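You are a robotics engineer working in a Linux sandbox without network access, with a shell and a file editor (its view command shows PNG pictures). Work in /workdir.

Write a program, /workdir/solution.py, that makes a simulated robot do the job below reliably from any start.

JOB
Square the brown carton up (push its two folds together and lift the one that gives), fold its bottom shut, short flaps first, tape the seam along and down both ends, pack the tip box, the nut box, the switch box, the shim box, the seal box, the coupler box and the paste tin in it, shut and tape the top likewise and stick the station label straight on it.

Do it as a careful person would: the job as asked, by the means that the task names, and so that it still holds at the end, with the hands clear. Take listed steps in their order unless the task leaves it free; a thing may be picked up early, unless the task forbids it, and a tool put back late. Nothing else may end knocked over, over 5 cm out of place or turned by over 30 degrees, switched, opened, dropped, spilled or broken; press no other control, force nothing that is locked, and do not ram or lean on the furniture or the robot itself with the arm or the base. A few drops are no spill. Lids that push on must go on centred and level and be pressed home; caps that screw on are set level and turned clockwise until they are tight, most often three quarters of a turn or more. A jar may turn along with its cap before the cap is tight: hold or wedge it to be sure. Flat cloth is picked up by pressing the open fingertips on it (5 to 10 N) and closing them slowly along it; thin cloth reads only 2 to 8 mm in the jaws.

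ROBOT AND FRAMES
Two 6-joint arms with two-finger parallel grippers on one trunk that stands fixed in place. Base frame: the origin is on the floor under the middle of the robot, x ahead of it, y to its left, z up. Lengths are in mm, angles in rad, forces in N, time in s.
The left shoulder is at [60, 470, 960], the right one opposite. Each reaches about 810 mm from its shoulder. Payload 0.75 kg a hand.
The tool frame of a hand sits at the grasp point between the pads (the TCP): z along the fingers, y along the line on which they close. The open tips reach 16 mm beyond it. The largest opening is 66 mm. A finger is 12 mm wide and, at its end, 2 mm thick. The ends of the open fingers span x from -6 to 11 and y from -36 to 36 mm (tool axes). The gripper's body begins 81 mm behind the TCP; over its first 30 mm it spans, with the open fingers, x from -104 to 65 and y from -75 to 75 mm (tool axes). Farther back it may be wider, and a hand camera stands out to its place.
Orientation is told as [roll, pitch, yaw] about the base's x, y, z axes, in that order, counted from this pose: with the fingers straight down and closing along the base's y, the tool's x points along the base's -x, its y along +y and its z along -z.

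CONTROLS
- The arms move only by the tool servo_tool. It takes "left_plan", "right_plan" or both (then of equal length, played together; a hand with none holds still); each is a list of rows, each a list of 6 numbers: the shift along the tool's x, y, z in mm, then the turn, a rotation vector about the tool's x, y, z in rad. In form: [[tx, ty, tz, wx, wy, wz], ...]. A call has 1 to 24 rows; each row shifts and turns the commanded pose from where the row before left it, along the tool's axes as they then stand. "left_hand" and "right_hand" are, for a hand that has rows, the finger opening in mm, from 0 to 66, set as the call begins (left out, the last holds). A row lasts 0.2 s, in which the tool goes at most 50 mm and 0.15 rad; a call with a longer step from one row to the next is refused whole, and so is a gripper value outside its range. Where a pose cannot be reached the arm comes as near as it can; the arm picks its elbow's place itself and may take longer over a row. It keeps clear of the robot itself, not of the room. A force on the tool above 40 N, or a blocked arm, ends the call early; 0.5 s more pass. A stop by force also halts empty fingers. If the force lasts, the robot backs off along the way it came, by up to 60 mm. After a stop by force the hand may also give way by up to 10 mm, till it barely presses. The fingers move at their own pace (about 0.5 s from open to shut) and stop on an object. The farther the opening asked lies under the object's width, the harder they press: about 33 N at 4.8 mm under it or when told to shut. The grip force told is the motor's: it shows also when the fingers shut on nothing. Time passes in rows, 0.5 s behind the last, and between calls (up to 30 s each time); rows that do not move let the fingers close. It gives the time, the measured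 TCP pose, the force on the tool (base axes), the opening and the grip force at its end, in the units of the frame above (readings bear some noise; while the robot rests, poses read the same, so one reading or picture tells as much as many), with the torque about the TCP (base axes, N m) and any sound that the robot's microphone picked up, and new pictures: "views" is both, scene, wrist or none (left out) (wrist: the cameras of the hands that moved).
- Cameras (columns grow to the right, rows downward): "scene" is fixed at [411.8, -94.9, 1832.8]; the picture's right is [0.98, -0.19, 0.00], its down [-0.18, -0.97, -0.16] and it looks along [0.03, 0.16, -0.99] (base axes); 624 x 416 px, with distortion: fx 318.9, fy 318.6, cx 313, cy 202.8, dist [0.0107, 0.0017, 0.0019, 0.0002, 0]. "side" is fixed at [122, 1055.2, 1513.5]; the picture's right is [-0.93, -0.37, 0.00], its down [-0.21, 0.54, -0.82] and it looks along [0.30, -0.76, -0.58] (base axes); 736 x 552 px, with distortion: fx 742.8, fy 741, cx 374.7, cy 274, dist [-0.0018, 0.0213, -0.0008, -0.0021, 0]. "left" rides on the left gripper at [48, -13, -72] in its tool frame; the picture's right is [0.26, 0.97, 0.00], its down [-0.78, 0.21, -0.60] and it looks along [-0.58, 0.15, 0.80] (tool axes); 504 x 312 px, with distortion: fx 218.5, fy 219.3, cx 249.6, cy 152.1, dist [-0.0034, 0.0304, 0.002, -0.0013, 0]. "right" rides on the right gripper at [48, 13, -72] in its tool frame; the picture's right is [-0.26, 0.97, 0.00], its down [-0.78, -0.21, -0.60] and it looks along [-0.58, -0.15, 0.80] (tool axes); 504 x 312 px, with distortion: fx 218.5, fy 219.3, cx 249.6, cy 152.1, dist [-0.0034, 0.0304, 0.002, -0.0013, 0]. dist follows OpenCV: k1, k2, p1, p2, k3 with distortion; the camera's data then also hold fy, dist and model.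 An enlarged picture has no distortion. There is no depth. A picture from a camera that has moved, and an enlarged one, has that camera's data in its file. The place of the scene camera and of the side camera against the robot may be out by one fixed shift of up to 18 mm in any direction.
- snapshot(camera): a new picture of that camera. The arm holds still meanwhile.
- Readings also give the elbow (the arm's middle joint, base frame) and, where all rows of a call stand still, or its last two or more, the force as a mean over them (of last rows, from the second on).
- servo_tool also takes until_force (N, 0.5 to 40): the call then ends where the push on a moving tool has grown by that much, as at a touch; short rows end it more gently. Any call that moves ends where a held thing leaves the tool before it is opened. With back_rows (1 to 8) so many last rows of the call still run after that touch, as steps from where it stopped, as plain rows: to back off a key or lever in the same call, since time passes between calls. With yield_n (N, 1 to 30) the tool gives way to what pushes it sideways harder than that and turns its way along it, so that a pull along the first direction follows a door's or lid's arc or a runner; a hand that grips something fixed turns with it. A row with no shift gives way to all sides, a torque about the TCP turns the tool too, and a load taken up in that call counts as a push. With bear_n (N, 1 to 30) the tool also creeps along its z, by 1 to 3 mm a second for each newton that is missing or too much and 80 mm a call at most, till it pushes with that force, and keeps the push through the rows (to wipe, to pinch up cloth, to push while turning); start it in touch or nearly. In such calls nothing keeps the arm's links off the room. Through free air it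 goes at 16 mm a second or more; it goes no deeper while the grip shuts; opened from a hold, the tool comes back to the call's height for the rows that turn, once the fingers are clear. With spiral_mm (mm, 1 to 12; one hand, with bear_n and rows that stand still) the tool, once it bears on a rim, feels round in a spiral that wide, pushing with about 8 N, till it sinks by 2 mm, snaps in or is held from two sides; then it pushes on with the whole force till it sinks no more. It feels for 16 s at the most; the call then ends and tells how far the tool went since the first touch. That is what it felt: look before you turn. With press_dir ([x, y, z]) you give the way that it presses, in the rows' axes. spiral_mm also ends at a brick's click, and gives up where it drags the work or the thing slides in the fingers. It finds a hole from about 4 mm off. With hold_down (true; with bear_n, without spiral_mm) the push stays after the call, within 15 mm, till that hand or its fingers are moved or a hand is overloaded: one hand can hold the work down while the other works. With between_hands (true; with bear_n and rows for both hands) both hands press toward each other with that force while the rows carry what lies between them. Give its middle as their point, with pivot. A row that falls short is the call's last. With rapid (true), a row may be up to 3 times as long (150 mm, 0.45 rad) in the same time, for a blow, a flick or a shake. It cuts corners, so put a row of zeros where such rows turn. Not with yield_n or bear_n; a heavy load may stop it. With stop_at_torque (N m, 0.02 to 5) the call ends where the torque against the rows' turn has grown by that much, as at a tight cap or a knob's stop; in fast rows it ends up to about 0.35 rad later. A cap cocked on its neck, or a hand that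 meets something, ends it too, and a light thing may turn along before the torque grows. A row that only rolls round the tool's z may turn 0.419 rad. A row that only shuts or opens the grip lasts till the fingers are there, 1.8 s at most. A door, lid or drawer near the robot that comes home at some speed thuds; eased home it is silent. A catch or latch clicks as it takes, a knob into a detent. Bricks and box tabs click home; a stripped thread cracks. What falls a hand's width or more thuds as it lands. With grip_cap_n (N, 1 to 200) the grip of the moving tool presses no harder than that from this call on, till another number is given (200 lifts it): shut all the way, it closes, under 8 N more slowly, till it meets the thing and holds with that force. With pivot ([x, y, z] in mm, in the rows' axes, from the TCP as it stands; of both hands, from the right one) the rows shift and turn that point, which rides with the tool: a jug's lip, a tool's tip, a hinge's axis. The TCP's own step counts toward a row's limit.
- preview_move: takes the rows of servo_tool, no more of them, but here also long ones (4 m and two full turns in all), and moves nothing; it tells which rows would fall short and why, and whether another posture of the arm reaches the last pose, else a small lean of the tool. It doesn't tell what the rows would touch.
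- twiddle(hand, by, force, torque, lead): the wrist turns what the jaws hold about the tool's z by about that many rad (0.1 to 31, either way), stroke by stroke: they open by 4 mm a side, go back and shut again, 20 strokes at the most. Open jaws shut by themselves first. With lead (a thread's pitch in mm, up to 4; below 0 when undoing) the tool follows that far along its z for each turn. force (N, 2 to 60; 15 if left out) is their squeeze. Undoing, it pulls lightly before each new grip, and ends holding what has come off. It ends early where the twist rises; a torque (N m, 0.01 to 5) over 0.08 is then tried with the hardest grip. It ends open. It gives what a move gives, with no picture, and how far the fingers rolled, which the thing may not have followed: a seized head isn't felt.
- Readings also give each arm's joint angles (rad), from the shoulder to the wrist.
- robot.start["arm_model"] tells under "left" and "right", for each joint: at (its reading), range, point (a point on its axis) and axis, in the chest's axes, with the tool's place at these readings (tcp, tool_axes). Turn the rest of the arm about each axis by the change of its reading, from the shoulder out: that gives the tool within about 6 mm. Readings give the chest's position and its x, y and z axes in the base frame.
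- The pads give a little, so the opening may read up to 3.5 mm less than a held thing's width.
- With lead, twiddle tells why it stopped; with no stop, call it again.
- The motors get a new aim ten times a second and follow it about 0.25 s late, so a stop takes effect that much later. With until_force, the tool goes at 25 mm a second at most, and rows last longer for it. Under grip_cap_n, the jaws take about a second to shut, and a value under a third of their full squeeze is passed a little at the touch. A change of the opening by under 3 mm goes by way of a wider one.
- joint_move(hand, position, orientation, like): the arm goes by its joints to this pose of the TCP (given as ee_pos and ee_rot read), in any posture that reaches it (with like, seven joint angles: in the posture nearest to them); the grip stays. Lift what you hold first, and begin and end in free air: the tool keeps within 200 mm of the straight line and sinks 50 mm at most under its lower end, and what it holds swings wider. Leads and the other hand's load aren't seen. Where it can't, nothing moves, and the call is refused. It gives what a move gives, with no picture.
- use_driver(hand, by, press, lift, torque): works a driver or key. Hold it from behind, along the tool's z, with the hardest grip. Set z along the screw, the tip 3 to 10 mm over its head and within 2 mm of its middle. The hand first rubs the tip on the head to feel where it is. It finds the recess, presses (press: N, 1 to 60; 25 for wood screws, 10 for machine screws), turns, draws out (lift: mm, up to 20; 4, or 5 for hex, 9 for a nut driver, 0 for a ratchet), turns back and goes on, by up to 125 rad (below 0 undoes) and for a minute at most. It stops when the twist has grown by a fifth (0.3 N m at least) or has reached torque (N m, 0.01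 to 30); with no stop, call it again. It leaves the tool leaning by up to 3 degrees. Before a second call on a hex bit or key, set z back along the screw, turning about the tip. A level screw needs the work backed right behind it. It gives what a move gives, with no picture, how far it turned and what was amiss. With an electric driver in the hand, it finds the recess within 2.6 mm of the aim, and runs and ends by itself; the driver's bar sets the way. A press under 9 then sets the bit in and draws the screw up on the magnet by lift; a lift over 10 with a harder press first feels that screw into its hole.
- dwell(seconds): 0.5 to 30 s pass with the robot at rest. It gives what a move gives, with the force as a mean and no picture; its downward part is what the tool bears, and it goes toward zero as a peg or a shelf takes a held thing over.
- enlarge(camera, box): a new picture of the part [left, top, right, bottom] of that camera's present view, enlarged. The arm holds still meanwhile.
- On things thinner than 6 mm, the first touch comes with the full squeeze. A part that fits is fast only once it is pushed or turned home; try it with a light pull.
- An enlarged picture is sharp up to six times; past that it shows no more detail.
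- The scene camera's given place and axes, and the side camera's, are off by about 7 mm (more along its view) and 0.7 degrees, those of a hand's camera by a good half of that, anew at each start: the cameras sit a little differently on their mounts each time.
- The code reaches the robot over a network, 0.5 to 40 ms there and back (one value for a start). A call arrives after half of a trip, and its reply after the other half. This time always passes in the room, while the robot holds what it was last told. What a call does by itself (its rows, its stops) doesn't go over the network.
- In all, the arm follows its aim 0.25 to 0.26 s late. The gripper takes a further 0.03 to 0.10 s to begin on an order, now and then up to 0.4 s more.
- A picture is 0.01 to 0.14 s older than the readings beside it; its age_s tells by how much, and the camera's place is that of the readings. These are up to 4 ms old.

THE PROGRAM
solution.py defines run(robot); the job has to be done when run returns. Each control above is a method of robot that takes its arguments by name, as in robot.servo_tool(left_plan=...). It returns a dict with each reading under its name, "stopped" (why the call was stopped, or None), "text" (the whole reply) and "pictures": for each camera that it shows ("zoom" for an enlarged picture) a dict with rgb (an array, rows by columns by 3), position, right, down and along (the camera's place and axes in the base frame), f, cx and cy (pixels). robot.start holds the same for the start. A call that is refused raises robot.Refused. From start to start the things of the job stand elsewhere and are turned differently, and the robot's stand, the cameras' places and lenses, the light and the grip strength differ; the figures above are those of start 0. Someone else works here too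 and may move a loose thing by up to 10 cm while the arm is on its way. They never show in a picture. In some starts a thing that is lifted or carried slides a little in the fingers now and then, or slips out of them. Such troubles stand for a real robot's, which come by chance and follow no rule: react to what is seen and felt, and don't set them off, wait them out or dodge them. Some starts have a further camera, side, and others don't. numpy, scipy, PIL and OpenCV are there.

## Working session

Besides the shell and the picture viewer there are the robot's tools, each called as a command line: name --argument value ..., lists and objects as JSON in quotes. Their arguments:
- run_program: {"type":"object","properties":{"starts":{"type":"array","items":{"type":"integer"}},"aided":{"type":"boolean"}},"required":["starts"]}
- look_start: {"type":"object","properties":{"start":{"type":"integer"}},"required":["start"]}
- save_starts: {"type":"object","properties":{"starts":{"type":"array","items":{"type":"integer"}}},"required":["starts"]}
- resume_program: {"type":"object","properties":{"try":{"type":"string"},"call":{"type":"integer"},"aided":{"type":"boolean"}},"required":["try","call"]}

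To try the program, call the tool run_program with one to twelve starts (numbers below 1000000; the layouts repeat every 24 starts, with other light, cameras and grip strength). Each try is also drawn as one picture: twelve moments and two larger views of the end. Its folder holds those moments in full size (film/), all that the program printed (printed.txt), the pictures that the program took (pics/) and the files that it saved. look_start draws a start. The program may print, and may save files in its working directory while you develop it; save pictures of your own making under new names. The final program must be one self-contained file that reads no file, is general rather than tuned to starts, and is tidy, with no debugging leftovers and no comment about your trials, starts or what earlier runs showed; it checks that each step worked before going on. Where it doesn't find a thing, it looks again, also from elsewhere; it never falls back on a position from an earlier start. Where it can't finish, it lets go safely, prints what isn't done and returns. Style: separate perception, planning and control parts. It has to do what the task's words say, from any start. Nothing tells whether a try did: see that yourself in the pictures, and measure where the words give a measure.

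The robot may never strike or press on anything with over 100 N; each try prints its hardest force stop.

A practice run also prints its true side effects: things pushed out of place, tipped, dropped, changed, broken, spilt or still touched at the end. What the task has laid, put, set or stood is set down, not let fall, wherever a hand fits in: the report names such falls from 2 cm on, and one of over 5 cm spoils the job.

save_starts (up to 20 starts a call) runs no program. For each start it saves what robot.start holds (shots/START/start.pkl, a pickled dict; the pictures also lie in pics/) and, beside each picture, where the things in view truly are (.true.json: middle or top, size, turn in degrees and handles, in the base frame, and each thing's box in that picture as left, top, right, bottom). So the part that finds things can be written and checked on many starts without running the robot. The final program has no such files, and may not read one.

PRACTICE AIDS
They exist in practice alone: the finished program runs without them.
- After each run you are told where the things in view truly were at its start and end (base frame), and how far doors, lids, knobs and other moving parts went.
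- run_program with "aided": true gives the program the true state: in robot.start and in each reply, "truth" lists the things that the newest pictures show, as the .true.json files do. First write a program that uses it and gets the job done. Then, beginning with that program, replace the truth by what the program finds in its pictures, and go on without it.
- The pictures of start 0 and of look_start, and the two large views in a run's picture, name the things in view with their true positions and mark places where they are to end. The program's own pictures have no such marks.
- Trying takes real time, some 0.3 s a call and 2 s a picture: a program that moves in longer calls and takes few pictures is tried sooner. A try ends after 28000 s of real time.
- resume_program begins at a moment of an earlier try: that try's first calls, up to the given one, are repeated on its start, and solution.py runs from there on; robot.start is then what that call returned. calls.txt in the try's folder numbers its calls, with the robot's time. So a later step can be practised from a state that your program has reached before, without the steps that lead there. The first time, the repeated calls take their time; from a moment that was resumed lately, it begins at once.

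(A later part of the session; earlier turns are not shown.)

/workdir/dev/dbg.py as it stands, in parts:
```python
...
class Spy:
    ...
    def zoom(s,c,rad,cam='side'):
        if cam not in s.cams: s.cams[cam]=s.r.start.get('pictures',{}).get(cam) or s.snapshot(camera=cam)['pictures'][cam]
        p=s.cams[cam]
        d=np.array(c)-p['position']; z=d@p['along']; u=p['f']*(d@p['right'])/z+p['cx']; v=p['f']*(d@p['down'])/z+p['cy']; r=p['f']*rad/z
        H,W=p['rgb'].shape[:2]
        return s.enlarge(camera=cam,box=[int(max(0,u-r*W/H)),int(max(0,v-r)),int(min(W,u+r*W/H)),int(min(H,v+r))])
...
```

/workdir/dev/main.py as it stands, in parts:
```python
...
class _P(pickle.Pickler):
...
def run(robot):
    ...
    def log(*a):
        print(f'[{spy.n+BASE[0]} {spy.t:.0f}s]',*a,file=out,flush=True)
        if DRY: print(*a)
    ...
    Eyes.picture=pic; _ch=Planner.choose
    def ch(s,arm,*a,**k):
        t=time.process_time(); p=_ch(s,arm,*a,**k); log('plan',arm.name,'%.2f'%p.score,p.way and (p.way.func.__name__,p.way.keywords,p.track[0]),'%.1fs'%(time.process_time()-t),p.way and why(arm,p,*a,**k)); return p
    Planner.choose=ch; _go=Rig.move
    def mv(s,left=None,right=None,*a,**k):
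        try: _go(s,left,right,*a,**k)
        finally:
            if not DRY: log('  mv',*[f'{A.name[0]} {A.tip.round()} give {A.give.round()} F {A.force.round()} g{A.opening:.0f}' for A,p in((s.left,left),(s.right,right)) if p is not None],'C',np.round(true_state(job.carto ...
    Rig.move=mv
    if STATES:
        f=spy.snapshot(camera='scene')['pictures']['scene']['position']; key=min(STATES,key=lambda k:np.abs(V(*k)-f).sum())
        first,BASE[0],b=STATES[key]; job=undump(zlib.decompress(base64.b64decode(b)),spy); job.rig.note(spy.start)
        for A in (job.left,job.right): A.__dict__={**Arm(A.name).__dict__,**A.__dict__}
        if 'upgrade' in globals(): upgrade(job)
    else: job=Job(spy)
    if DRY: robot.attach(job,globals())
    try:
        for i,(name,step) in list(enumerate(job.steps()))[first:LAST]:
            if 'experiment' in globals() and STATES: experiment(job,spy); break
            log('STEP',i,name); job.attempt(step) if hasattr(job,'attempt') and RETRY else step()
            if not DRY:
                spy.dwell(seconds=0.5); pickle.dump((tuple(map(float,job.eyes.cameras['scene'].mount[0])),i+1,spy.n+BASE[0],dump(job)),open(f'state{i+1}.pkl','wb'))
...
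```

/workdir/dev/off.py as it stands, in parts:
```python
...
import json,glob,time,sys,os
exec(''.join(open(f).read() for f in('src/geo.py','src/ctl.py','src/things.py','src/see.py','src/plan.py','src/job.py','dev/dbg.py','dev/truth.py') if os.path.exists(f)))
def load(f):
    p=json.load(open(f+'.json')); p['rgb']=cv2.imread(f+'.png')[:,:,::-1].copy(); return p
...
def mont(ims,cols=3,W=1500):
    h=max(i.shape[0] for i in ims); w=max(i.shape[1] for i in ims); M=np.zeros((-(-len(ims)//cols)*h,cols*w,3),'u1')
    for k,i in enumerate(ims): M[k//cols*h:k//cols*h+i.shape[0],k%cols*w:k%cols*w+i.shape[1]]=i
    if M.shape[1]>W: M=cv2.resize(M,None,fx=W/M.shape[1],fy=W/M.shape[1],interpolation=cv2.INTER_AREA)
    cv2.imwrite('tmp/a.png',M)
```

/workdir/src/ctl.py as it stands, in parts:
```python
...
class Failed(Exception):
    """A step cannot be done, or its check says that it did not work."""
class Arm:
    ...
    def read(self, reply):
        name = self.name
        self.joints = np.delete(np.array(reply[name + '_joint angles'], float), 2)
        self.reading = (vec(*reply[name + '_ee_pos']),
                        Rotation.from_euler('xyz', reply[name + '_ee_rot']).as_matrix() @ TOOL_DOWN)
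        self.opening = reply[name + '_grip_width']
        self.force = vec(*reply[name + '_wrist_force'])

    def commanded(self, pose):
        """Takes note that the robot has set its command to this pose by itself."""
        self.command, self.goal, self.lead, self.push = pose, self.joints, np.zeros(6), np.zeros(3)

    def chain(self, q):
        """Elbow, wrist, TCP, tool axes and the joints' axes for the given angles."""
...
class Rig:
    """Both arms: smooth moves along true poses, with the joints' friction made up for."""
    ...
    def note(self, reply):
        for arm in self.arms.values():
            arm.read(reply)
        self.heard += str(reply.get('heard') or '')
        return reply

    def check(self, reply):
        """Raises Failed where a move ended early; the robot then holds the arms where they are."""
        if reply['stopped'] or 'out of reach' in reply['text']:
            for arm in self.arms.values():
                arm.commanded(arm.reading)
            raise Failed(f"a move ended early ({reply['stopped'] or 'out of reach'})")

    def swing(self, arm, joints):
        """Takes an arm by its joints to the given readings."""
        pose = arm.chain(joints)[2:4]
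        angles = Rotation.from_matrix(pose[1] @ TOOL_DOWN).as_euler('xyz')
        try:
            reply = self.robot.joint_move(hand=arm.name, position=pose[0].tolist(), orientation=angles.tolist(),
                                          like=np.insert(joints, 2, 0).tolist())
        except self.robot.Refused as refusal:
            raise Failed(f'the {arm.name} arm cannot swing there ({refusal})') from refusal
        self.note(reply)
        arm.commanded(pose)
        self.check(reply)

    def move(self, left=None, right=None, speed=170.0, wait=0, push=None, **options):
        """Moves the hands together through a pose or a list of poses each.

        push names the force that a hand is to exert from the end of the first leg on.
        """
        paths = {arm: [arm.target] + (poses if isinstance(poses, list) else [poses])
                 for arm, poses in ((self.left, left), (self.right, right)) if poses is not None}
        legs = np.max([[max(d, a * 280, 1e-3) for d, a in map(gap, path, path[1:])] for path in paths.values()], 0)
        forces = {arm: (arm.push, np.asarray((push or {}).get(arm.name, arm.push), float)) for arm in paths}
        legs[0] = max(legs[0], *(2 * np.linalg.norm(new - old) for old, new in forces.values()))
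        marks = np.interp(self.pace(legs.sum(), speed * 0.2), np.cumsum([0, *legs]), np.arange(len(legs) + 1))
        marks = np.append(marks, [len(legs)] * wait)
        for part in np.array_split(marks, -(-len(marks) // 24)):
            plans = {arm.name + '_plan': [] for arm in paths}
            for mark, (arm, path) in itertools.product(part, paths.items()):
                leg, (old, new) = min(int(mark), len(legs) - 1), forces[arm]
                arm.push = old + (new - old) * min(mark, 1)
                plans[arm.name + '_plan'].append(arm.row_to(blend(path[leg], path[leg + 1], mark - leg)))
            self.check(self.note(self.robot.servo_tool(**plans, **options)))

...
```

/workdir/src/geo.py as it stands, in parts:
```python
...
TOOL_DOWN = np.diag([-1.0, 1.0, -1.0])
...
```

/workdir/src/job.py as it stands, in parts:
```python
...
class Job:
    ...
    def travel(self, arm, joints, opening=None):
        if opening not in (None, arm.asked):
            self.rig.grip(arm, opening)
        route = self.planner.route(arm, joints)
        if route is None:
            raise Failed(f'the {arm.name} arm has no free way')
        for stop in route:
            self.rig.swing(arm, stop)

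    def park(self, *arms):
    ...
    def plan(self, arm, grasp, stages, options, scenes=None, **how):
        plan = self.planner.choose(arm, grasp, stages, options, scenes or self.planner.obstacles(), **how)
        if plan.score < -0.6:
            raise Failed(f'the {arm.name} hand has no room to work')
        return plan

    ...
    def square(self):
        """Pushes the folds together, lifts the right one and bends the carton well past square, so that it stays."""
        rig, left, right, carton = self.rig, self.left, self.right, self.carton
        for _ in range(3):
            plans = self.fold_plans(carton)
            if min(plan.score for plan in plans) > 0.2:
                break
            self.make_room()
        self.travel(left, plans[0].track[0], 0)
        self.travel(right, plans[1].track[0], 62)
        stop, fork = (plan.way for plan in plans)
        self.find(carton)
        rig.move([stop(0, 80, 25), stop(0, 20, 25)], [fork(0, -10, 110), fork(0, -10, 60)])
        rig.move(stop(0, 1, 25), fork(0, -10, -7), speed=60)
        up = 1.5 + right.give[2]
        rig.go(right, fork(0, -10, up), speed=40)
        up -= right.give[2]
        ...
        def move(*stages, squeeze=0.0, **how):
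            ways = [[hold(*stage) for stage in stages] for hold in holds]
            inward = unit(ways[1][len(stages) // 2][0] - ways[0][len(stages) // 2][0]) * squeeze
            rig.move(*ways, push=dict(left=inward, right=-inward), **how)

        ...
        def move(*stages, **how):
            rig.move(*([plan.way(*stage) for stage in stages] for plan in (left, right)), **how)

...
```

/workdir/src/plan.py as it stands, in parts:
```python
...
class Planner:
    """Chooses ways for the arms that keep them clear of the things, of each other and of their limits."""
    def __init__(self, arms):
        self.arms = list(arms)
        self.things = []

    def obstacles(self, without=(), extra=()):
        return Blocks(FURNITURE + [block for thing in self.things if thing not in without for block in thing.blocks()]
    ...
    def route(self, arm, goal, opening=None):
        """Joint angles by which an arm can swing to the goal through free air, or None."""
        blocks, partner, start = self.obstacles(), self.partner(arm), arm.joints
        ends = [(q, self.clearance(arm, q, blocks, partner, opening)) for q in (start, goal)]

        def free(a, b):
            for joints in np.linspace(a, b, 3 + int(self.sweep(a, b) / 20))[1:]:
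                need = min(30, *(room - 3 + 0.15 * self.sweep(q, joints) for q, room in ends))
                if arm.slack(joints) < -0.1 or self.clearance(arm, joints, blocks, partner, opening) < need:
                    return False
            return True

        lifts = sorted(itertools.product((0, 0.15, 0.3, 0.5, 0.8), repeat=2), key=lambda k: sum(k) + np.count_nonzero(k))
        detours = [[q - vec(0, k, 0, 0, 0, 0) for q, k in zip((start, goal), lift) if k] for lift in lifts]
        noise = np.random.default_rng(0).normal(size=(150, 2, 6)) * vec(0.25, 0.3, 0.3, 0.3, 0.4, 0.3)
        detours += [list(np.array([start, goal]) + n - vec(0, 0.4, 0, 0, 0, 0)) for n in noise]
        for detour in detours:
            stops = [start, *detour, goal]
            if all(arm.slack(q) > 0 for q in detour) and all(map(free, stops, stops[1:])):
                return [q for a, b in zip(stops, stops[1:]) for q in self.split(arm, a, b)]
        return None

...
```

View /workdir/runs/046_start13/film.png

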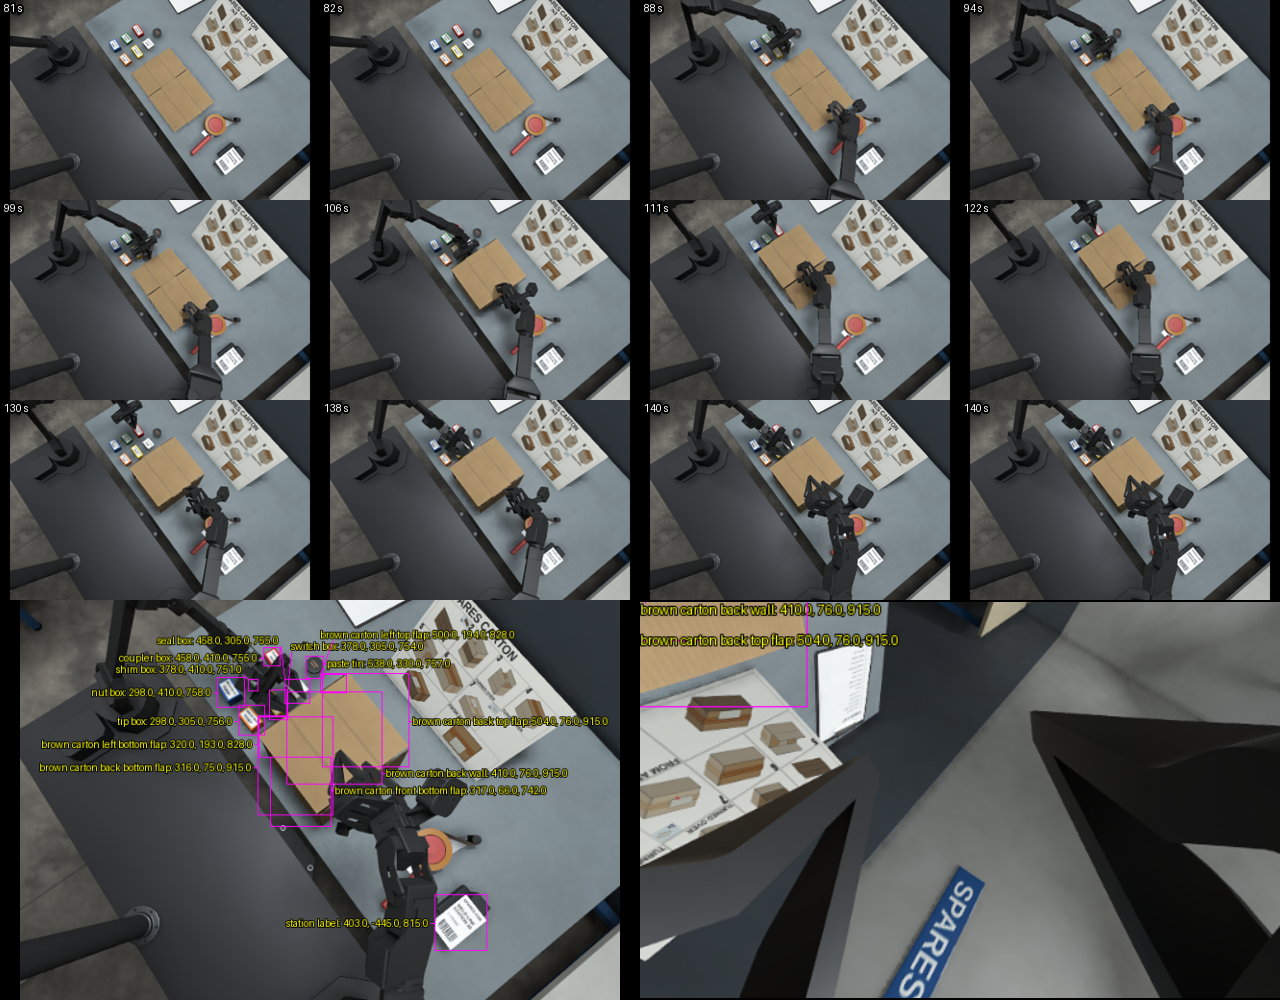

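```bash
cd /workdir && ./dl 046_start13 95 106 260 | head -20; python3 - <<'E'
import pickle,numpy as np
np.set_printoptions(precision=2,suppress=True)
L=pickle.load(open('runs/046_start13/log.pkl','rb'))
for r in L[-9:]:
    if 'right_joint angles' in r: print(r['t'],np.delete(r['right_joint angles'],2),r['right_ee_pos'])
E
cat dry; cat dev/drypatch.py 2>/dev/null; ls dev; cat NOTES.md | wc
```

```text
[95 111s] mv r [391 102 889] give [-2 1 3] F [-7 -9 6] g62 C [411 140 90 135 90 57 _ 0 0 _]
[97 125s] mv r [391 -17 937] give [-2 3 1] F [5 6 2] g62 C [410 74 90 95 90 82 _ 0 0 _]
[98 127s] mv r [394 -76 992] give [2 1 0] F [8 6 -1] g62 C [410 71 90 93 90 82 _ 0 0 _]
[100 127s] see carton True 0.98 132 [409 72.5 90.1 92.5 89.9 0.3 0 0.1 1 1] ERR [-1.3 1.2 0.3 0.4 0 0 _ 0.1 _ _]
[101 130s] STEP 2 standing it on its top
[101 130s] plan left 0.77 ('hold_wall', {'spin': 45, 'first': 15, 'last': 0}, ([0.1, 0.6, 2.2, -1.3, -1.3, 0.5])) 1.0s slack 0.35 q5@25/26 step 0.13 room (13, 1, 'sph35@[353 304 792]')
[102 132s] mv l [414 348 904] give [1 2 4] F [1 0 -3] g56 C [410 71 90 93 90 0 _ 0 _ _]
[104 137s] plan right 0.93 ('hold_wall', {'spin': 90, 'first': 15, 'last': 0}, ([0.6, 0.8, 2.1, 0.8, -1.4, -1.4])) 0.1s slack 0.37 q2@3/26 step 0.13 room (11, 1, 'sph34@[354 -148 763]')
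[105 138s] mv r [393 -77 991] give [1 -1 -1] F [7 4 -2] g56 C [410 71 90 93 90 0 _ 0 _ _]
132.5 [0.63 0.23 1.66 0.8  0.88 0.21] [397.5, -86.6, 1001.7]
134.6 [0.63 0.23 1.66 0.8  0.88 0.21] [397.3, -86.8, 1001.9]
136.6 [0.63 0.23 1.66 0.8  0.88 0.21] [397.3, -87.1, 1002.0]
138.0 [0.63 0.23 1.66 0.79 0.88 0.22] [397.3, -88.1, 1001.5]
139.7 [ 0.85 -0.12  1.46  0.52  0.7   0.28] [332.2, -58.9, 1262.2]
#!/usr/bin/env python3
# kinematic dry run of solution.py with perfect perception: dry start [v]
import sys,pickle,json,numpy as np,os,io,builtins
G={'DRY':True,'__name__':'sol'}; exec(compile(open('solution.py').read(),'solution.py','exec'),G); globals().update({k:G[k] for k in('Arm','Rotation','TOOL_DOWN','rot_exp')})
arg=sys.argv[1]; LAY=pickle.load(open('tmp/layouts.pkl','rb'))[min(int(arg),12)]
st=pickle.load(open(f'shots/{arg}/start.pkl','rb')); os.chdir('tmp')
class Fake:
    class Refused(Exception): pass
    def __init__(s):
        s.start=st; s.A={h:Arm(h) for h in('left','right')}; s.t=0; s.seen=set()
        for a in s.A.values(): a.read(st)
    def attach(s,job,G):
        s.job=job; G['Eyes'].calibrate=lambda *a:True; G['table_edge']=lambda p:LAY['edge']
        if os.path.exists('../dev/drypatch.py'): exec(open('../dev/drypatch.py').read(),G)
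    def locate(s,t):
        if t.name not in s.seen: t.state[:3]=LAY[t.name][:3]; s.seen.add(t.name)
        return True
    def rep(s):
        r=dict(st,text='',stopped=None,t=s.t,heard='rip snap')
        for h,a in s.A.items():
            p,R=a.chain(a.joints)[2:4]; r.update({h+'_joint angles':np.insert(a.joints,2,0),h+'_ee_pos':p,h+'_ee_rot':Rotation.from_matrix(R@TOOL_DOWN).as_euler('xyz'),h+'_grip_width':a.opening})
        return r
    def joint_move(s,hand,like,**k): q=np.delete(like,2); s.t+=1+np.abs(q-s.A[hand].joints).max(); s.A[hand].joints=q; return s.rep()
    def servo_tool(s,**k):
        for h,a in s.A.items():
            a.opening=k.get(h+'_hand',a.opening); p,R=a.chain(a.joints)[2:4]
            for row in k.get(h+'_plan',[]):
                p,R=p+R@row[:3],R@rot_exp(row[3:]); q=a.nearest((p,R),a.joints)
                if q is None or a.slack(q)<-0.06: raise Exception(f'limit {h} {p} {q}')
                if np.abs(q-a.joints).max()>0.6: print('FAST JOINT',h,p,q-a.joints)
                a.joints=q; n=len(k[h+'_plan'])
        s.t+=0.5+0.2*n; return s.rep()
    def dwell(s,**k): return s.rep()
    def snapshot(s,**k): return s.rep()
    def enlarge(s,**k): return dict(text='',pictures={'zoom':st['pictures'][k['camera']]})
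f=Fake(); G['print']=lambda *a,**k:(None if 'file' in k else print(*a) if len(sys.argv)>2 or a[0][:2] in('OK','FA') else print(a[1][0]+a[2],end=' ') if a[0]=='plan' else None); print(arg,end=': '); G['run'](f)
dbg.py
e1.py
e10.py
e11.py
e12.py
e13.py
e14.py
e15.py
e16.py
e17.py
e18.py
e19.py
e2.py
e20.py
e21.py
e22.py
e23.py
e24.py
e25.py
e26.py
e27.py
e3.py
e4.py
e5.py
e6.py
e7.py
e8.py
e9.py
kin.py
lib0.py
main.py
off.py
rob.py
truth.py
     40    1261    7434
```

```bash
cd /workdir && python3 - <<'E'
s=open('src/ctl.py').read()
old=s[s.index("    def swing(self, arm, joints):"):s.index("    def move(self, left=None")]
new='''    def swing(self, arm, joints, halvings=2):
        """Takes an arm by its joints to the given readings. Tells whether the robot found a way there."""
        pose = arm.chain(joints)[2:4]
        angles = Rotation.from_matrix(pose[1] @ TOOL_DOWN).as_euler('xyz')
        try:
            reply = self.robot.joint_move(hand=arm.name, position=pose[0].tolist(), orientation=angles.tolist(),
                                          like=np.insert(joints, 2, 0).tolist())
        except self.robot.Refused:
            halves = (arm.joints + joints) / 2, joints
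            return halvings > 0 and all(self.swing(arm, half, halvings - 1) for half in halves)
        self.note(reply)
        arm.commanded(pose)
        self.check(reply)
        return True

'''
s=s.replace(old,new); open('src/ctl.py','w').write(s)
s=open('src/plan.py').read()
s=s.replace("        self.things = []\n","        self.things = []\n        self.random = np.random.default_rng(0)\n").replace("np.random.default_rng(0).normal","self.random.normal")
open('src/plan.py','w').write(s)
s=open('src/job.py').read()
s=s.replace('''        route = self.planner.route(arm, joints)
        if route is None:
            raise Failed(f'the {arm.name} arm has no free way')
        for stop in route:
            self.rig.swing(arm, stop)
''','''        for _ in range(3):
            route = self.planner.route(arm, joints)
            if route and all(self.rig.swing(arm, stop) for stop in route):
                return
        raise Failed(f'the {arm.name} arm has no free way')
''')
open('src/job.py','w').write(s)
s=open('dev/main.py').read()
s=s.replace("        if 'upgrade' in","        job.planner.__dict__={**Planner([]).__dict__,**job.planner.__dict__}\n        if 'upgrade' in")
s=s.replace("    Rig.move=mv\n","""    Rig.move=mv; _sw=Rig.swing
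    def sw(s,arm,q,*a):
        q0=arm.joints; ok=_sw(s,arm,q,*a)
        if a or not ok: log('  swing',arm.name,q0.round(2).tolist(),q.round(2).tolist(),a,ok)
        return ok
    Rig.swing=sw
""")
open('dev/main.py','w').write(s)
E
./mk runs/046_start13:2; cat dev/e24.py dev/e26.py
```

```text
runs/046_start13 call 101
def run(robot):
    s,r,L,Rr=begin(robot); g=lambda: given(s,(407,-32,876),[heading(135),heading(45),-EZ],88)
    c,R,a,_=g(); F=upright(c,R,a); u=R[:,0]; h,o=F['b']
    RH=aim(azimuth(o),72); hp=lambda z: tip(c+o*12+EZ*(47+z),RH)
    def pin(f,back=0): return tip(onflap(F['b'],f,60,-1.75)+u*(92+back),turn(np.cross(o,EZ),f)@aim(azimuth(-u),15))
    via(r,L,[pin(0,45)]+[pin(f) for f in (0,45,70)],opening=30); via(r,Rr,[hp(100),hp(0)],opening=66)
    r.go(L,pin(0)); r.grip(L,0)
    r.go(Rr,hp(30),speed=80); r.go(Rr,hp(-5),speed=40)
    r.go(L,[pin(f) for f in (15,30,42)],speed=80,push=-o*1.5-EZ)
    r.go(Rr,[hp(20),shifted(hp(110),-o*40)],40)
    r.go(L,[pin(f) for f in (55,70)],speed=80,push=-EZ*3); c,R,a,_=g(); G=upright(c,R,a)
    def rp(f,off=3): return tip(onflap(G['f'],f,66,off)-u*np.interp(f,[0,60],[-20,10]),aim(azimuth(o)+20,np.interp(f,[0,90],[25,40])))
    r.go(Rr,[shifted(rp(0,30),EZ*60),rp(0,20)],0)
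    r.go(Rr,[rp(f) for f in (0,15,30,45)],speed=70,push=o*1.5)
    r.go(Rr,[rp(f) for f in (60,75,90)],speed=70,push=-EZ*8)
    r.go(L,[pin(55),pin(38)],push=0*EZ); r.grip(L,30); c,R,a,_=g(); F=upright(c,R,a); u=R[:,0]
    def lp(f,off=4): return tip(onflap(F['b'],f,61,off)+u*92-o*26,aim(azimuth(-u),25))
    r.go(L,lp(38,6),52); s.carton()
    r.go(L,[lp(f) for f in (50,70,90)],speed=70,push=-EZ*5); show(r,'l'); s.carton()
    r.move(left=[L.target]*2,right=[shifted(Rr.target,EZ*10),shifted(Rr.target,EZ*80-o*80)],push=dict(left=-EZ*11,right=0*EZ)); show(r,'l'); c,R,a,_=g(); u=R[:,0]
    G=gunpose(s); P=compose(G,GRIP); lift=shifted(P,EZ*150)
    T=[(V(400,-310,980),aim(0,90,180)),(V(420,-310,1020),aim(-60,90,180)),(V(470,-280,1040),aim(45,75,0)),compose(gunat(c,u,-190,-50,0),GRIP)]
    via(r,Rr,[shifted(P,EZ*90),P,lift]+T+[compose(gunat(c,u,x,z,t),GRIP) for x,z,t in((-135,-50,0),(-135,12,0),(50,12,0))],opening=50,z=1000)
    r.go(Rr,P,speed=80); r.grip(Rr,0); show(r,'r'); s.zoom(P[0],130,'scene'); Rr.load=0.5
    r.go(Rr,lift,speed=80); show(r,'r'); s.zoom(lift[0],170); print(s.T.get('red tape gun'))
    r.go(Rr,T,speed=120); s.zoom([520,-150,980],160); print(s.T.get('red tape gun'),compose(Rr.pose,compose(inverse(GRIP),(V(-142.2,50.3,0),np.eye(3))))[0]); s.carton()
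    s.snapshot(camera='right')
    s.save()
def run(robot):
    s,r,L,Rr=begin(robot); g=lambda: given(s,(401,-42,876),[heading(135),heading(45),-EZ],90)
    Rr.load=0.5; c,R,a,_=g(); u=R[:,0]; v=np.cross(EZ,u)
    r.go(L,shifted(L.target,-EZ*4),push=-EZ*20)
    TG=lambda: true_gun(s.T.get('red tape gun'),Rr.pose)
    GR=compose(inverse(TG()),Rr.pose); Rr.contact=inverse(GR)[0]
    P=lambda x,z,t=0: compose(gunat(c,u,x,z,t),GR)
    def rep():
        k,K,_,ang=s.carton(False)
        print(s.n,gunrep(TG(),k,K),'carton',k,'Fw %.1f'%waist(Rr),Rr.force,ang.get('fb'))
    for t in (0,-30,-55):
        r.go(Rr,P(-150,-25,t),push=0*u)
        r.go(Rr,P(-135.5,-25,t),speed=30,push=u*7); rep()
        r.go(Rr,P(-135.5,-15,t),speed=30); rep()
    r.go(Rr,P(-135.5,-55,t),speed=30); rep()
    r.go(Rr,P(-135.5,-3,t),speed=40); rep()
    r.go(Rr,P(-130,16,-40),speed=40,push=u*1); rep()
    r.go(Rr,P(-112,13,-30),speed=40,push=-EZ*4); rep()
    r.go(Rr,P(-110,12,-30),speed=40,push=-EZ*8); rep()
    r.go(Rr,P(-60,12,-15),speed=40); rep()
    r.go(Rr,P(20,12),speed=60); rep()
    r.go(Rr,P(20,30),push=0*EZ); rep(); s.zoom([450,-90,950],150)
    r.go(Rr,P(20,50)); rep()
    r.go(Rr,shifted(P(20,60),v*40)); rep(); s.zoom([450,-90,950],150)
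    r.go(Rr,shifted(P(20,60),v*80)); rep()
    r.go(Rr,shifted(P(20,60),v*150)); rep(); s.zoom([470,-110,930],150,'scene')
    r.go(L,[L.target,shifted(L.target,EZ*40+u*30)],push=0*EZ); rep(); s.zoom([450,-90,950],150)
    s.save()
```

resume_program --try "046_start13" --call 101 --aided true

```text
start 13: the program ran to its end; ended at 225 s after 56 calls; force stops 0; side effects: none; picture: runs/047_start13/film.png
truly, at the start (base frame, mm): brown carton middle [413.0, 105.0, 742.0], turned -90.0 degrees; tip box middle [298.0, 305.0, 756.0], turned -87.0 degrees; brown carton inside top [368.0, 105.0, 828.0], turned -90.0 degrees; nut box middle [298.0, 410.0, 758.0], turned -94.0 degrees; switch box middle [378.0, 305.0, 754.0], turned -92.0 degrees; shim box middle [378.0, 410.0, 751.0], turned -85.0 degrees; seal box middle [458.0, 305.0, 755.0], turned -88.0 degrees; coupler box middle [458.0, 410.0, 755.0], turned -93.0 degrees; paste tin middle [538.0, 330.0, 757.0], turned -90.0 degrees; station label middle [403.0, -445.0, 815.0], turned -90.0 degrees; brown carton back bottom flap middle [319.0, -65.0, 752.0], turned to 0.0 degrees (shut 90.0, open 0.0); brown carton front bottom flap middle [319.0, 105.0, 742.0], turned to 0.0 degrees (shut 90.0, open 0.0); brown carton left bottom flap middle [323.0, 140.0, 749.0], turned to 0.0 degrees (shut 90.0, open 0.0); brown carton back wall middle [413.0, -65.0, 752.0], turned to 178.0 degrees (shut 90.0, open 0.0); brown carton left wall middle [413.0, 140.0, 749.0], turned to 2.0 degrees (shut 90.0, open 0.0); brown carton back top flap middle [507.0, -65.0, 752.0], turned to 0.0 degrees (shut 90.0, open 0.0)
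truly, at the end (base frame, mm): brown carton middle [358.0, -98.0, 876.0], turned -35.0 degrees; tip box middle [298.0, 305.0, 756.0], turned -87.0 degrees; brown carton inside top [407.0, -27.0, 921.0], turned -35.0 degrees; nut box middle [298.0, 410.0, 758.0], turned -94.0 degrees; switch box middle [378.0, 305.0, 754.0], turned -92.0 degrees; shim box middle [378.0, 410.0, 751.0], turned -85.0 degrees; seal box middle [458.0, 305.0, 755.0], turned -88.0 degrees; coupler box middle [458.0, 410.0, 755.0], turned -93.0 degrees; paste tin middle [538.0, 330.0, 757.0], turned -90.0 degrees; station label middle [403.0, -445.0, 815.0], turned -90.0 degrees; brown carton left wall middle [310.0, 41.0, 876.0], turned to 87.7 degrees (shut 90.0, open 0.0); brown carton right wall middle [510.0, -98.0, 876.0], turned to 87.7 degrees (shut 90.0, open 0.0); brown carton left bottom flap middle [344.0, 15.0, 931.0], turned to 79.9 degrees (shut 90.0, open 0.0); brown carton right bottom flap middle [476.0, -73.0, 931.0], turned to 79.8 degrees (shut 90.0, open 0.0); brown carton left top flap middle [310.0, 41.0, 787.0], turned to -0.0 degrees (shut 90.0, open 0.0); brown carton right top flap middle [510.0, -99.0, 787.0], turned to -0.0 degrees (shut 90.0, open 0.0)
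truly, parts that move: brown carton back bottom flap turns from 90 (shut) to 0 (open) degrees: 0 at the start, 0 to 0 on the way, 0 at the end; brown carton front bottom flap turns from 90 (shut) to 0 (open) degrees: 0 at the start, 0 to 0 on the way, 0 at the end; brown carton left bottom flap turns from 90 (shut) to 0 (open) degrees: 0 at the start, 0 to 131.8 on the way, 79.9 at the end; brown carton back wall turns from 90 (shut) to 0 (open) degrees: 178 at the start, 45 to 178 on the way, 90.8 at the end; brown carton left wall turns from 90 (shut) to 0 (open) degrees: 2 at the start, 2 to 135 on the way, 87.7 at the end; brown carton back top flap turns from 90 (shut) to 0 (open) degrees: 0 at the start, 0 to 0 on the way, 0 at the end; brown carton left top flap turns from 90 (shut) to 0 (open) degrees: 0 at the start, 0 to 0 on the way, -0 at the end; brown carton front top flap turns from 90 (shut) to 0 (open) degrees: 0 at the start, 0 to 0 on the way, 0 at the end
OK t=225 real=100
```

```bash
cd /workdir && ./dl 047_start13 100 160 230
```

```text
[102 130s] STEP 2 standing it on its top
[102 130s] plan left 0.77 ('hold_wall', {'spin': 45, 'first': 15, 'last': 0}, ([0.1, 0.6, 2.2, -1.3, -1.3, 0.5])) 1.1s slack 0.35 q5@25/26 step 0.13 room (13, 1, 'sph35@[353 304 792]')
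[103 133s] mv l [414 348 904] give [1 2 4] F [1 0 -1] g56 C [410 71 90 93 90 0 _ 0 _ _]
[105 137s] plan right 0.93 ('hold_wall', {'spin': 90, 'first': 15, 'last': 0}, ([0.6, 0.8, 2.1, 0.8, -1.4, -1.4])) 0.1s slack 0.37 q2@3/26 step 0.13 room (11, 1, 'sph34@[354 -148 763]')
[106 138s] mv r [393 -77 991] give [1 -1 -1] F [6 5 -2] g56 C [410 71 90 93 90 0 _ 0 _ _]
[110 144s] swing right [0.4, 0.2, 1.8, 0.23, 0.47, 0.67] [0.37, 0.26, 2.15, 0.25, -1.11, -1.07] (1,) True
[111 146s] swing right [0.37, 0.27, 2.15, 0.24, -1.1, -1.07] [0.34, 0.32, 2.5, 0.72, -1.74, -1.47] (1,) True
[113 147s] see carton True 0.99 143 [409.2 73.5 90.1 92.8 90 0.4 1.6 0.1 0.3 0.4] ERR [-1.2 2.1 0.2 0.1 0 0.1 _ 0.1 _ 0.4]
[114 149s] mv l [407 212 827] give [-2 0 -1] F [-4 1 4] g56 r [409 -67 827] give [-1 -1 -1] F [-4 -3 6] g56 C [410 71 90 93 90 0 _ 0 _ 0]
[115 150s] mv l [409 199 827] give [0 0 -1] F [-5 2 4] g56 r [410 -54 827] give [0 -2 -1] F [-4 -4 5] g56 C [411 72 90 92 90 0 _ 0 _ 0]
[116 152s] mv l [410 198 827] give [1 -1 -1] F [-6 5 6] g56 r [410 -53 826] give [1 -1 -2] F [-4 -8 7] g56 C [412 72 90 90 90 0 _ 0 _ 0]
[117 155s] mv l [403 179 916] give [1 1 -1] F [2 6 -6] g56 r [408 -70 917] give [1 0 0] F [0 -5 -6] g56 C [410 54 92 90 135 90 _ 0 _ 0]
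[118 158s] mv l [396 160 876] give [0 1 0] F [-5 8 4] g56 r [405 -88 876] give [1 0 0] F [-5 -6 6] g56 C [405 35 93 91 0 48 _ 0 _ 0]
[119 159s] mv l [396 160 877] give [1 1 0] F [-5 3 4] g56 r [405 -89 876] give [1 0 0] F [-2 -4 4] g56 C [406 35 93 91 0 48 _ 0 _ 0]
[120 161s] mv l [395 184 896] give [0 1 -1] F [4 -1 -8] g56 r [405 -114 896] give [0 -1 0] F [6 3 -7] g56 C [406 35 93 89 180 48 _ 0 _ 0]
[121 161s] see carton True 0.97 240 [404.4 36.5 92.3 89.7 0.4 1.2 2.1 1.1 -2 0.6] ERR [-1.6 1.5 0.6 0.9 0.5 2 _ 1.1 _ 0.6]
[122 163s] STEP 3 folding the short flaps
[122 163s] plan right 0.55 ('push_short', {'spin': 0, 'out': 26, 'near': 0}, ([0.4, 0.3, 1.8, -1.8, -1.1, 1.2])) 0.2s slack 0.32 q4@9/10 step 0.16 room (4, 8, 'sph13@[418 -53 913]')
[122 163s] plan left 0.51 ('push_short', {'spin': 180, 'out': 26, 'near': 0}, ([0.3, 0.1, 2.1, -1.7, -1.1, 1.1])) 0.2s slack 0.41 q4@9/10 step 0.15 room (4, 8, 'sph13@[391 126 913]')
[123 165s] mv l [394 185 897] give [-1 1 0] F [4 -1 -7] g0 C [406 35 93 91 0 -1 _ 0 _ 0]
[127 172s] mv r [404 -115 899] give [-1 -2 2] F [0 0 -2] g0 C [406 35 93 91 0 -1 _ 0 0 0]
[131 176s] see carton True 0.97 240 [404.6 36.4 92.2 89.6 0.6 2.2 2.7 1.4 -2.5 0.5] ERR [-1.4 1.4 0.5 -1 0.6 3.4 2.7 1.4 -2.5 0.5]
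[132 180s] mv l [409 108 969] give [6 3 4] F [-5 7 2] g0 r [415 -36 968] give [7 -4 3] F [-6 -8 2] g0 C [411 36 93 91 0 -1 0 51 0 51]
[133 182s] mv l [401 102 887] give [-1 -4 1] F [-6 3 2] g0 r [404 -29 886] give [-3 4 1] F [-6 -4 1] g0 C [407 36 93 91 0 -1 _ 132 _ 132]
[135 200s] mv l [403 127 986] give [1 0 -1] F [7 -4 -1] g0 r [410 -54 986] give [1 0 -1] F [8 6 -2] g0 C [407 36 93 91 0 -1 0 80 0 80]
[138 200s] see carton True 0.76 207 [406.5 36 92.6 90.7 0.2 0.3 2.1 75 -2.1 83.1] ERR [0.5 0.3 0.1 0.1 0.2 0.9 2.1 -5 -2.1 3.2]
[139 203s] STEP 4 turning it for the tape gun
[139 203s] plan left 0.86 ('touch_wall', {'spin': 180, 'out': 60, 'first': 0, 'last': 0}, ([0.3, 0.3, 2.1, -1.7, -1 , 0.9])) 0.2s slack 0.72 q3@11/20 step 0.34 room (22, 1, 'sph12@[389 188 913]')
[141 205s] plan right 0.83 ('touch_wall', {'spin': 180, 'out': 45, 'first': 0, 'last': 40}, ([0.5, 0.4, 1.8, -2.2, 0.9, -1.7])) 0.1s slack 0.38 q2@19/20 step 0.09 room (14, 8, 'sph13@[511 -137 905]')
[144 210s] see carton True 1.00 207 [406.6 37 92.4 90.2 0.2 -1.4 1.8 80.8 -2.2 82.4] ERR [0.4 1.5 0.3 0.6 0.3 -1 _ 0.8 _ 2.5]
[145 212s] mv l [400 179 885] give [0 1 -1] F [-5 1 3] g0 r [413 -105 885] give [0 0 0] F [-5 -4 2] g0 C [407 36 93 91 0 0 _ 80 _ 80]
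[146 214s] mv l [401 164 885] give [-1 -1 0] F [-4 2 2] g0 r [412 -93 885] give [0 -2 -1] F [-7 -6 2] g0 C [408 37 93 91 0 0 _ 80 _ 80]
[147 215s] mv l [402 164 885] give [1 -1 0] F [-2 5 4] g0 r [415 -93 884] give [2 -2 -1] F [-6 -9 2] g0 C [409 37 93 91 0 0 _ 80 _ 80]
[148 217s] mv l [343 116 887] give [-4 0 -3] F [2 1 -7] g0 r [468 -107 889] give [-1 2 -1] F [-2 -6 2] g0 C [408 6 120 92 0 0 _ 80 _ 80]
[149 220s] mv l [305 44 885] give [-1 1 -2] F [-4 4 3] g0 r [512 -104 883] give [-3 0 -3] F [-6 -6 2] g0 C [410 -29 145 92 0 0 _ 80 _ 80]
[150 221s] mv l [305 44 885] give [-1 1 -2] F [-3 6 2] g0 r [513 -104 884] give [-2 -1 -3] F [4 1 2] g0 C [410 -29 145 92 0 0 _ 80 _ 80]
[151 222s] mv l [285 57 905] give [0 -1 -1] F [2 -7 -5] g0 r [536 -119 907] give [0 -1 0] F [-13 -4 1] g0 C [410 -29 145 92 0 0 _ 80 _ 80]
[152 222s] see carton True 0.99 202 [408.6 -27 145.3 92.3 0.9 -1.9 2.2 77.9 -2.7 81.7] ERR [-1.4 1.9 0.2 0 0.9 0.4 _ -2 _ 1.9]
```

```bash
cd /workdir
ls runs/037_start13/pics | tail -8; ls runs; cat dev/off.py; python3 -c "
import pickle,numpy as np
np.set_printoptions(precision=0,suppress=True,linewidth=200)
for k,l in (lambda L:L.items() if isinstance(L,dict) else enumerate(L))(pickle.load(open('tmp/layouts.pkl','rb'))): print(k,*[f'{n[:5]}{np.array(v)[:3] if np.ndim(v) else v}' for n,v in l.items() if n in('edge','carton','tape gun','station label','board','tip box','paste tin','nut box')])"
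```

```text
139_side.json
139_side.png
140_zoom.json
140_zoom.png
144_zoom.json
144_zoom.png
145_right.json
145_right.png
003_start1
004_start1
005_start1
006_start12
007_start12
008_start12
009_start12
010_start12
011_start12
012_start12
013_start12
014_start12
015_start12
016_start12
016_start13
016_start14
017_start12
017_start7
017_start8
018_start12
018_start13
019_start12
019_start13
019_start16
019_start17
020_start13
021_start12
021_start13
022_start12
022_start13
023_start13
024_start13
025_start13
026_start13
027_start13
028_start13
029_start13
030_start13
031_start13
032_start13
033_start13
034_start13
035_start13
036_start13
037_start13
038_start13
039_start13
040_start13
041_start13
042_start13
043_start0
043_start1
043_start10
043_start11
043_start2
043_start3
043_start4
043_start5
043_start6
043_start7
043_start8
043_start9
044_start0
044_start13
044_start5
044_start6
044_start7
044_start8
045_start13
046_start13
047_start13
# offline helpers
import json,glob,time,sys,os
exec(''.join(open(f).read() for f in('src/geo.py','src/ctl.py','src/things.py','src/see.py','src/plan.py','src/job.py','dev/dbg.py','dev/truth.py') if os.path.exists(f)))
def load(f):
    p=json.load(open(f+'.json')); p['rgb']=cv2.imread(f+'.png')[:,:,::-1].copy(); return p
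def draw(pic,things,im=None,s=1):
    im=cv2.resize(pic.rgb[...,::-1].astype('u1'),None,fx=s,fy=s) if im is None else im
    for t in things:
        B=Blocks(t.blocks())
        for m in t.marks(pic.eye):
            X=B.world(*m[:2])
            for p,h in zip(pic.project(X),pic.hidden(X)): cv2.circle(im,tuple(np.rint((p+.5)*s-.5).astype(int).tolist()),1 if s>1 else 0,(255,0,255) if h else (0,255,0) if m.colour!='shade' else (255,255,0),-1)
    return im
def mont(ims,cols=3,W=1500):
    h=max(i.shape[0] for i in ims); w=max(i.shape[1] for i in ims); M=np.zeros((-(-len(ims)//cols)*h,cols*w,3),'u1')
    for k,i in enumerate(ims): M[k//cols*h:k//cols*h+i.shape[0],k%cols*w:k%cols*w+i.shape[1]]=i
    if M.shape[1]>W: M=cv2.resize(M,None,fx=W/M.shape[1],fy=W/M.shape[1],interpolation=cv2.INTER_AREA)
    cv2.imwrite('tmp/a.png',M)
0 carto[424.  44.  95.] tip b[384. 327. -64.] nut b[385. 427. -70.] paste[640. 254.   0.] tape [ 748. -311.    8.] stati[ 634. -434.    4.] board[858.  52.   3.] edge330.0
1 carto[451.  15.  89.] tip b[287. 334.  80.] nut b[279. 430. -86.] paste[563. 383.  -0.] tape [ 557. -358.   -9.] stati[ 332. -460.  -35.] board[711. -76.  13.] edge228.0
2 carto[398.  21. 103.] tip b[273. 320. -83.] nut b[281. 404. -92.] paste[553. 298.  -0.] tape [ 597. -295.    7.] stati[ 495. -450.   13.] board[672.  40.   1.] edge230.0
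3 carto[435.  33.  98.] tip b[386. 308.  83.] nut b[398. 410. -94.] paste[654. 223.   1.] tape [ 744. -308.    7.] stati[ 406. -457.  -11.] board[770.  71.   4.] edge330.0
4 carto[442.  13.  93.] tip b[392. 320. -92.] nut b[405. 416.  75.] paste[650. 223.  -1.] tape [ 744. -349.   -5.] stati[ 420. -461.   14.] board[822.  75.  -8.] edge332.0
5 carto[384.  34. 111.] tip b[288. 299.  68.] nut b[286. 423.  68.] paste[550. 310.  -0.] tape [ 608. -265.   19.] stati[ 329. -451.  -30.] board[660.  75.  -0.] edge230.0
6 carto[407.  40.  84.] tip b[300. 326. -60.] nut b[307. 440.  79.] paste[539. 364.   0.] tape [ 562. -312.    6.] stati[ 336. -469.  -24.] board[667. -81.   8.] edge230.0
7 carto[363.  29. 104.] tip b[297. 316. -87.] nut b[312. 430. -93.] paste[565. 324.  -1.] tape [ 587. -345.    9.] stati[ 363. -487.  -16.] board[647.  95.   2.] edge230.0
8 carto[373.  17.  99.] tip b[293. 298.  72.] nut b[287. 401. -80.] paste[505. 401.  -0.] tape [ 596. -372.   -4.] stati[ 516. -461.  -29.] board[765.  32.  16.] edge230.0
9 carto[402.  43.  94.] tip b[298. 305. -80.] nut b[283. 444. -80.] paste[562. 332.   0.] tape [ 591. -292.   12.] stati[ 398. -496.   14.] board[796.  73.   6.] edge230.0
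10 carto[395.  34.  82.] tip b[308. 338. -92.] nut b[302. 427.  82.] paste[525. 331.  -0.] tape [ 552. -346.    6.] stati[ 329. -471.  -32.] board[728.  47. -16.] edge230.0
11 carto[463.  39. 102.] tip b[373. 304. -83.] nut b[380. 447. -86.] paste[661. 264.   1.] tape [ 678. -262.   20.] stati[ 420. -458.  -13.] board[782.  77. -17.] edge330.0
12 tip b[298. 305. -87.] nut b[298. 410. -94.] paste[538. 330. -90.] carto[413.  20.  90.] edge232 board[660.  40.   0.] stati[ 403. -445.    0.] tape [ 577. -326.    5.]
```

```bash
cd /workdir && python3 - <<'E'
exec(open('dev/off.py').read())
ims=[cv2.imread('runs/037_start13/pics/'+f) for f in('145_right.png','144_zoom.png')]
ims[0]=cv2.resize(ims[0],None,fx=1.5,fy=1.5)
for r in ('040','041','042'): print(r,sorted(os.listdir(f'runs/{r}_start13/pics'))[-9::2])
fs=sorted(glob.glob('runs/042_start13/pics/*zoom.png'))
mont(ims+[cv2.imread(f) for f in fs[-2:]],2,1400)
E
tail -12 runs/042_start13/printed.txt | cut -c1-200
```

```text
040 ['178_zoom.png', '184_zoom.png', '187_zoom.png', '189_zoom.png', '190_left.png']
041 ['165_zoom.png', '169_zoom.png', '172_scene.png', '173_zoom.png', '175_zoom.png']
042 ['172_zoom.png', '176_zoom.png', '179_scene.png', '180_zoom.png', '182_zoom.png']
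16 roller [-145.    11.3   28.5] tilt -38 cant -1.1 skew 2.7 carton [394.3 -25.1 876.4] Fw 0.5 [22.4  3.6  1.9] 82.3
17 roller [-132.7   14.7   18.7] tilt -28 cant -0.1 skew 2.7 carton [394.3 -25.1 876.4] Fw 0.3 [16.2  4.1 -1. ] 82.0
18 roller [-131.4   13.2   12.4] tilt -28 cant -0.3 skew 2.9 carton [394.3 -25.1 876.3] Fw 0.5 [18.7  4.6  1.4] 81.9
19 roller [-124.2   22.    10.8] tilt -12 cant -0.0 skew 2.0 carton [377.1  -0.4 876.3] Fw 2.0 [15.4  5.2  1.2] 80.0
20 roller [-122.8   21.3   15.5] tilt 11 cant -0.7 skew 1.9 carton [360.8  21.4 876.2] Fw 5.9 [ -1.3 -13.6  -8.3] 77.9
  !! 21 ['heard: snap']
21 roller [-53.6  16.8  41.5] tilt 1 cant -1.7 skew 2.2 carton [360.4  22.  876.2] Fw -2.1 [ -7.2 -10.1 -12.2] 78.0
24 roller [-55.1  17.6  61.3] tilt 1 cant -1.9 skew 1.6 carton [360.4  22.  876.2] Fw -2.1 [ -7.5 -10.6 -14.1] 78.0
25 roller [-55.2  59.4  68.5] tilt 1 cant -2.0 skew 0.6 carton [360.4  22.  876.2] Fw -2.1 [ 7.5 11.1  4.3] 77.9
27 roller [-53.5  95.9  68.5] tilt 1 cant -2.6 skew 2.4 carton [360.4  22.  876.2] Fw -3.0 [6.5 8.7 2. ] 77.9
28 roller [-50.4 169.6  66.8] tilt 1 cant -1.8 skew 1.3 carton [360.4  22.  876.2] Fw -3.9 [5.7 8.6 0.1] 77.8
31 roller [-50.4 169.6  66.4] tilt 1 cant -1.7 skew 2.3 carton [361.5  21.1 876.3] Fw -3.9 [4.8 5.5 0.2] 51.9
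```

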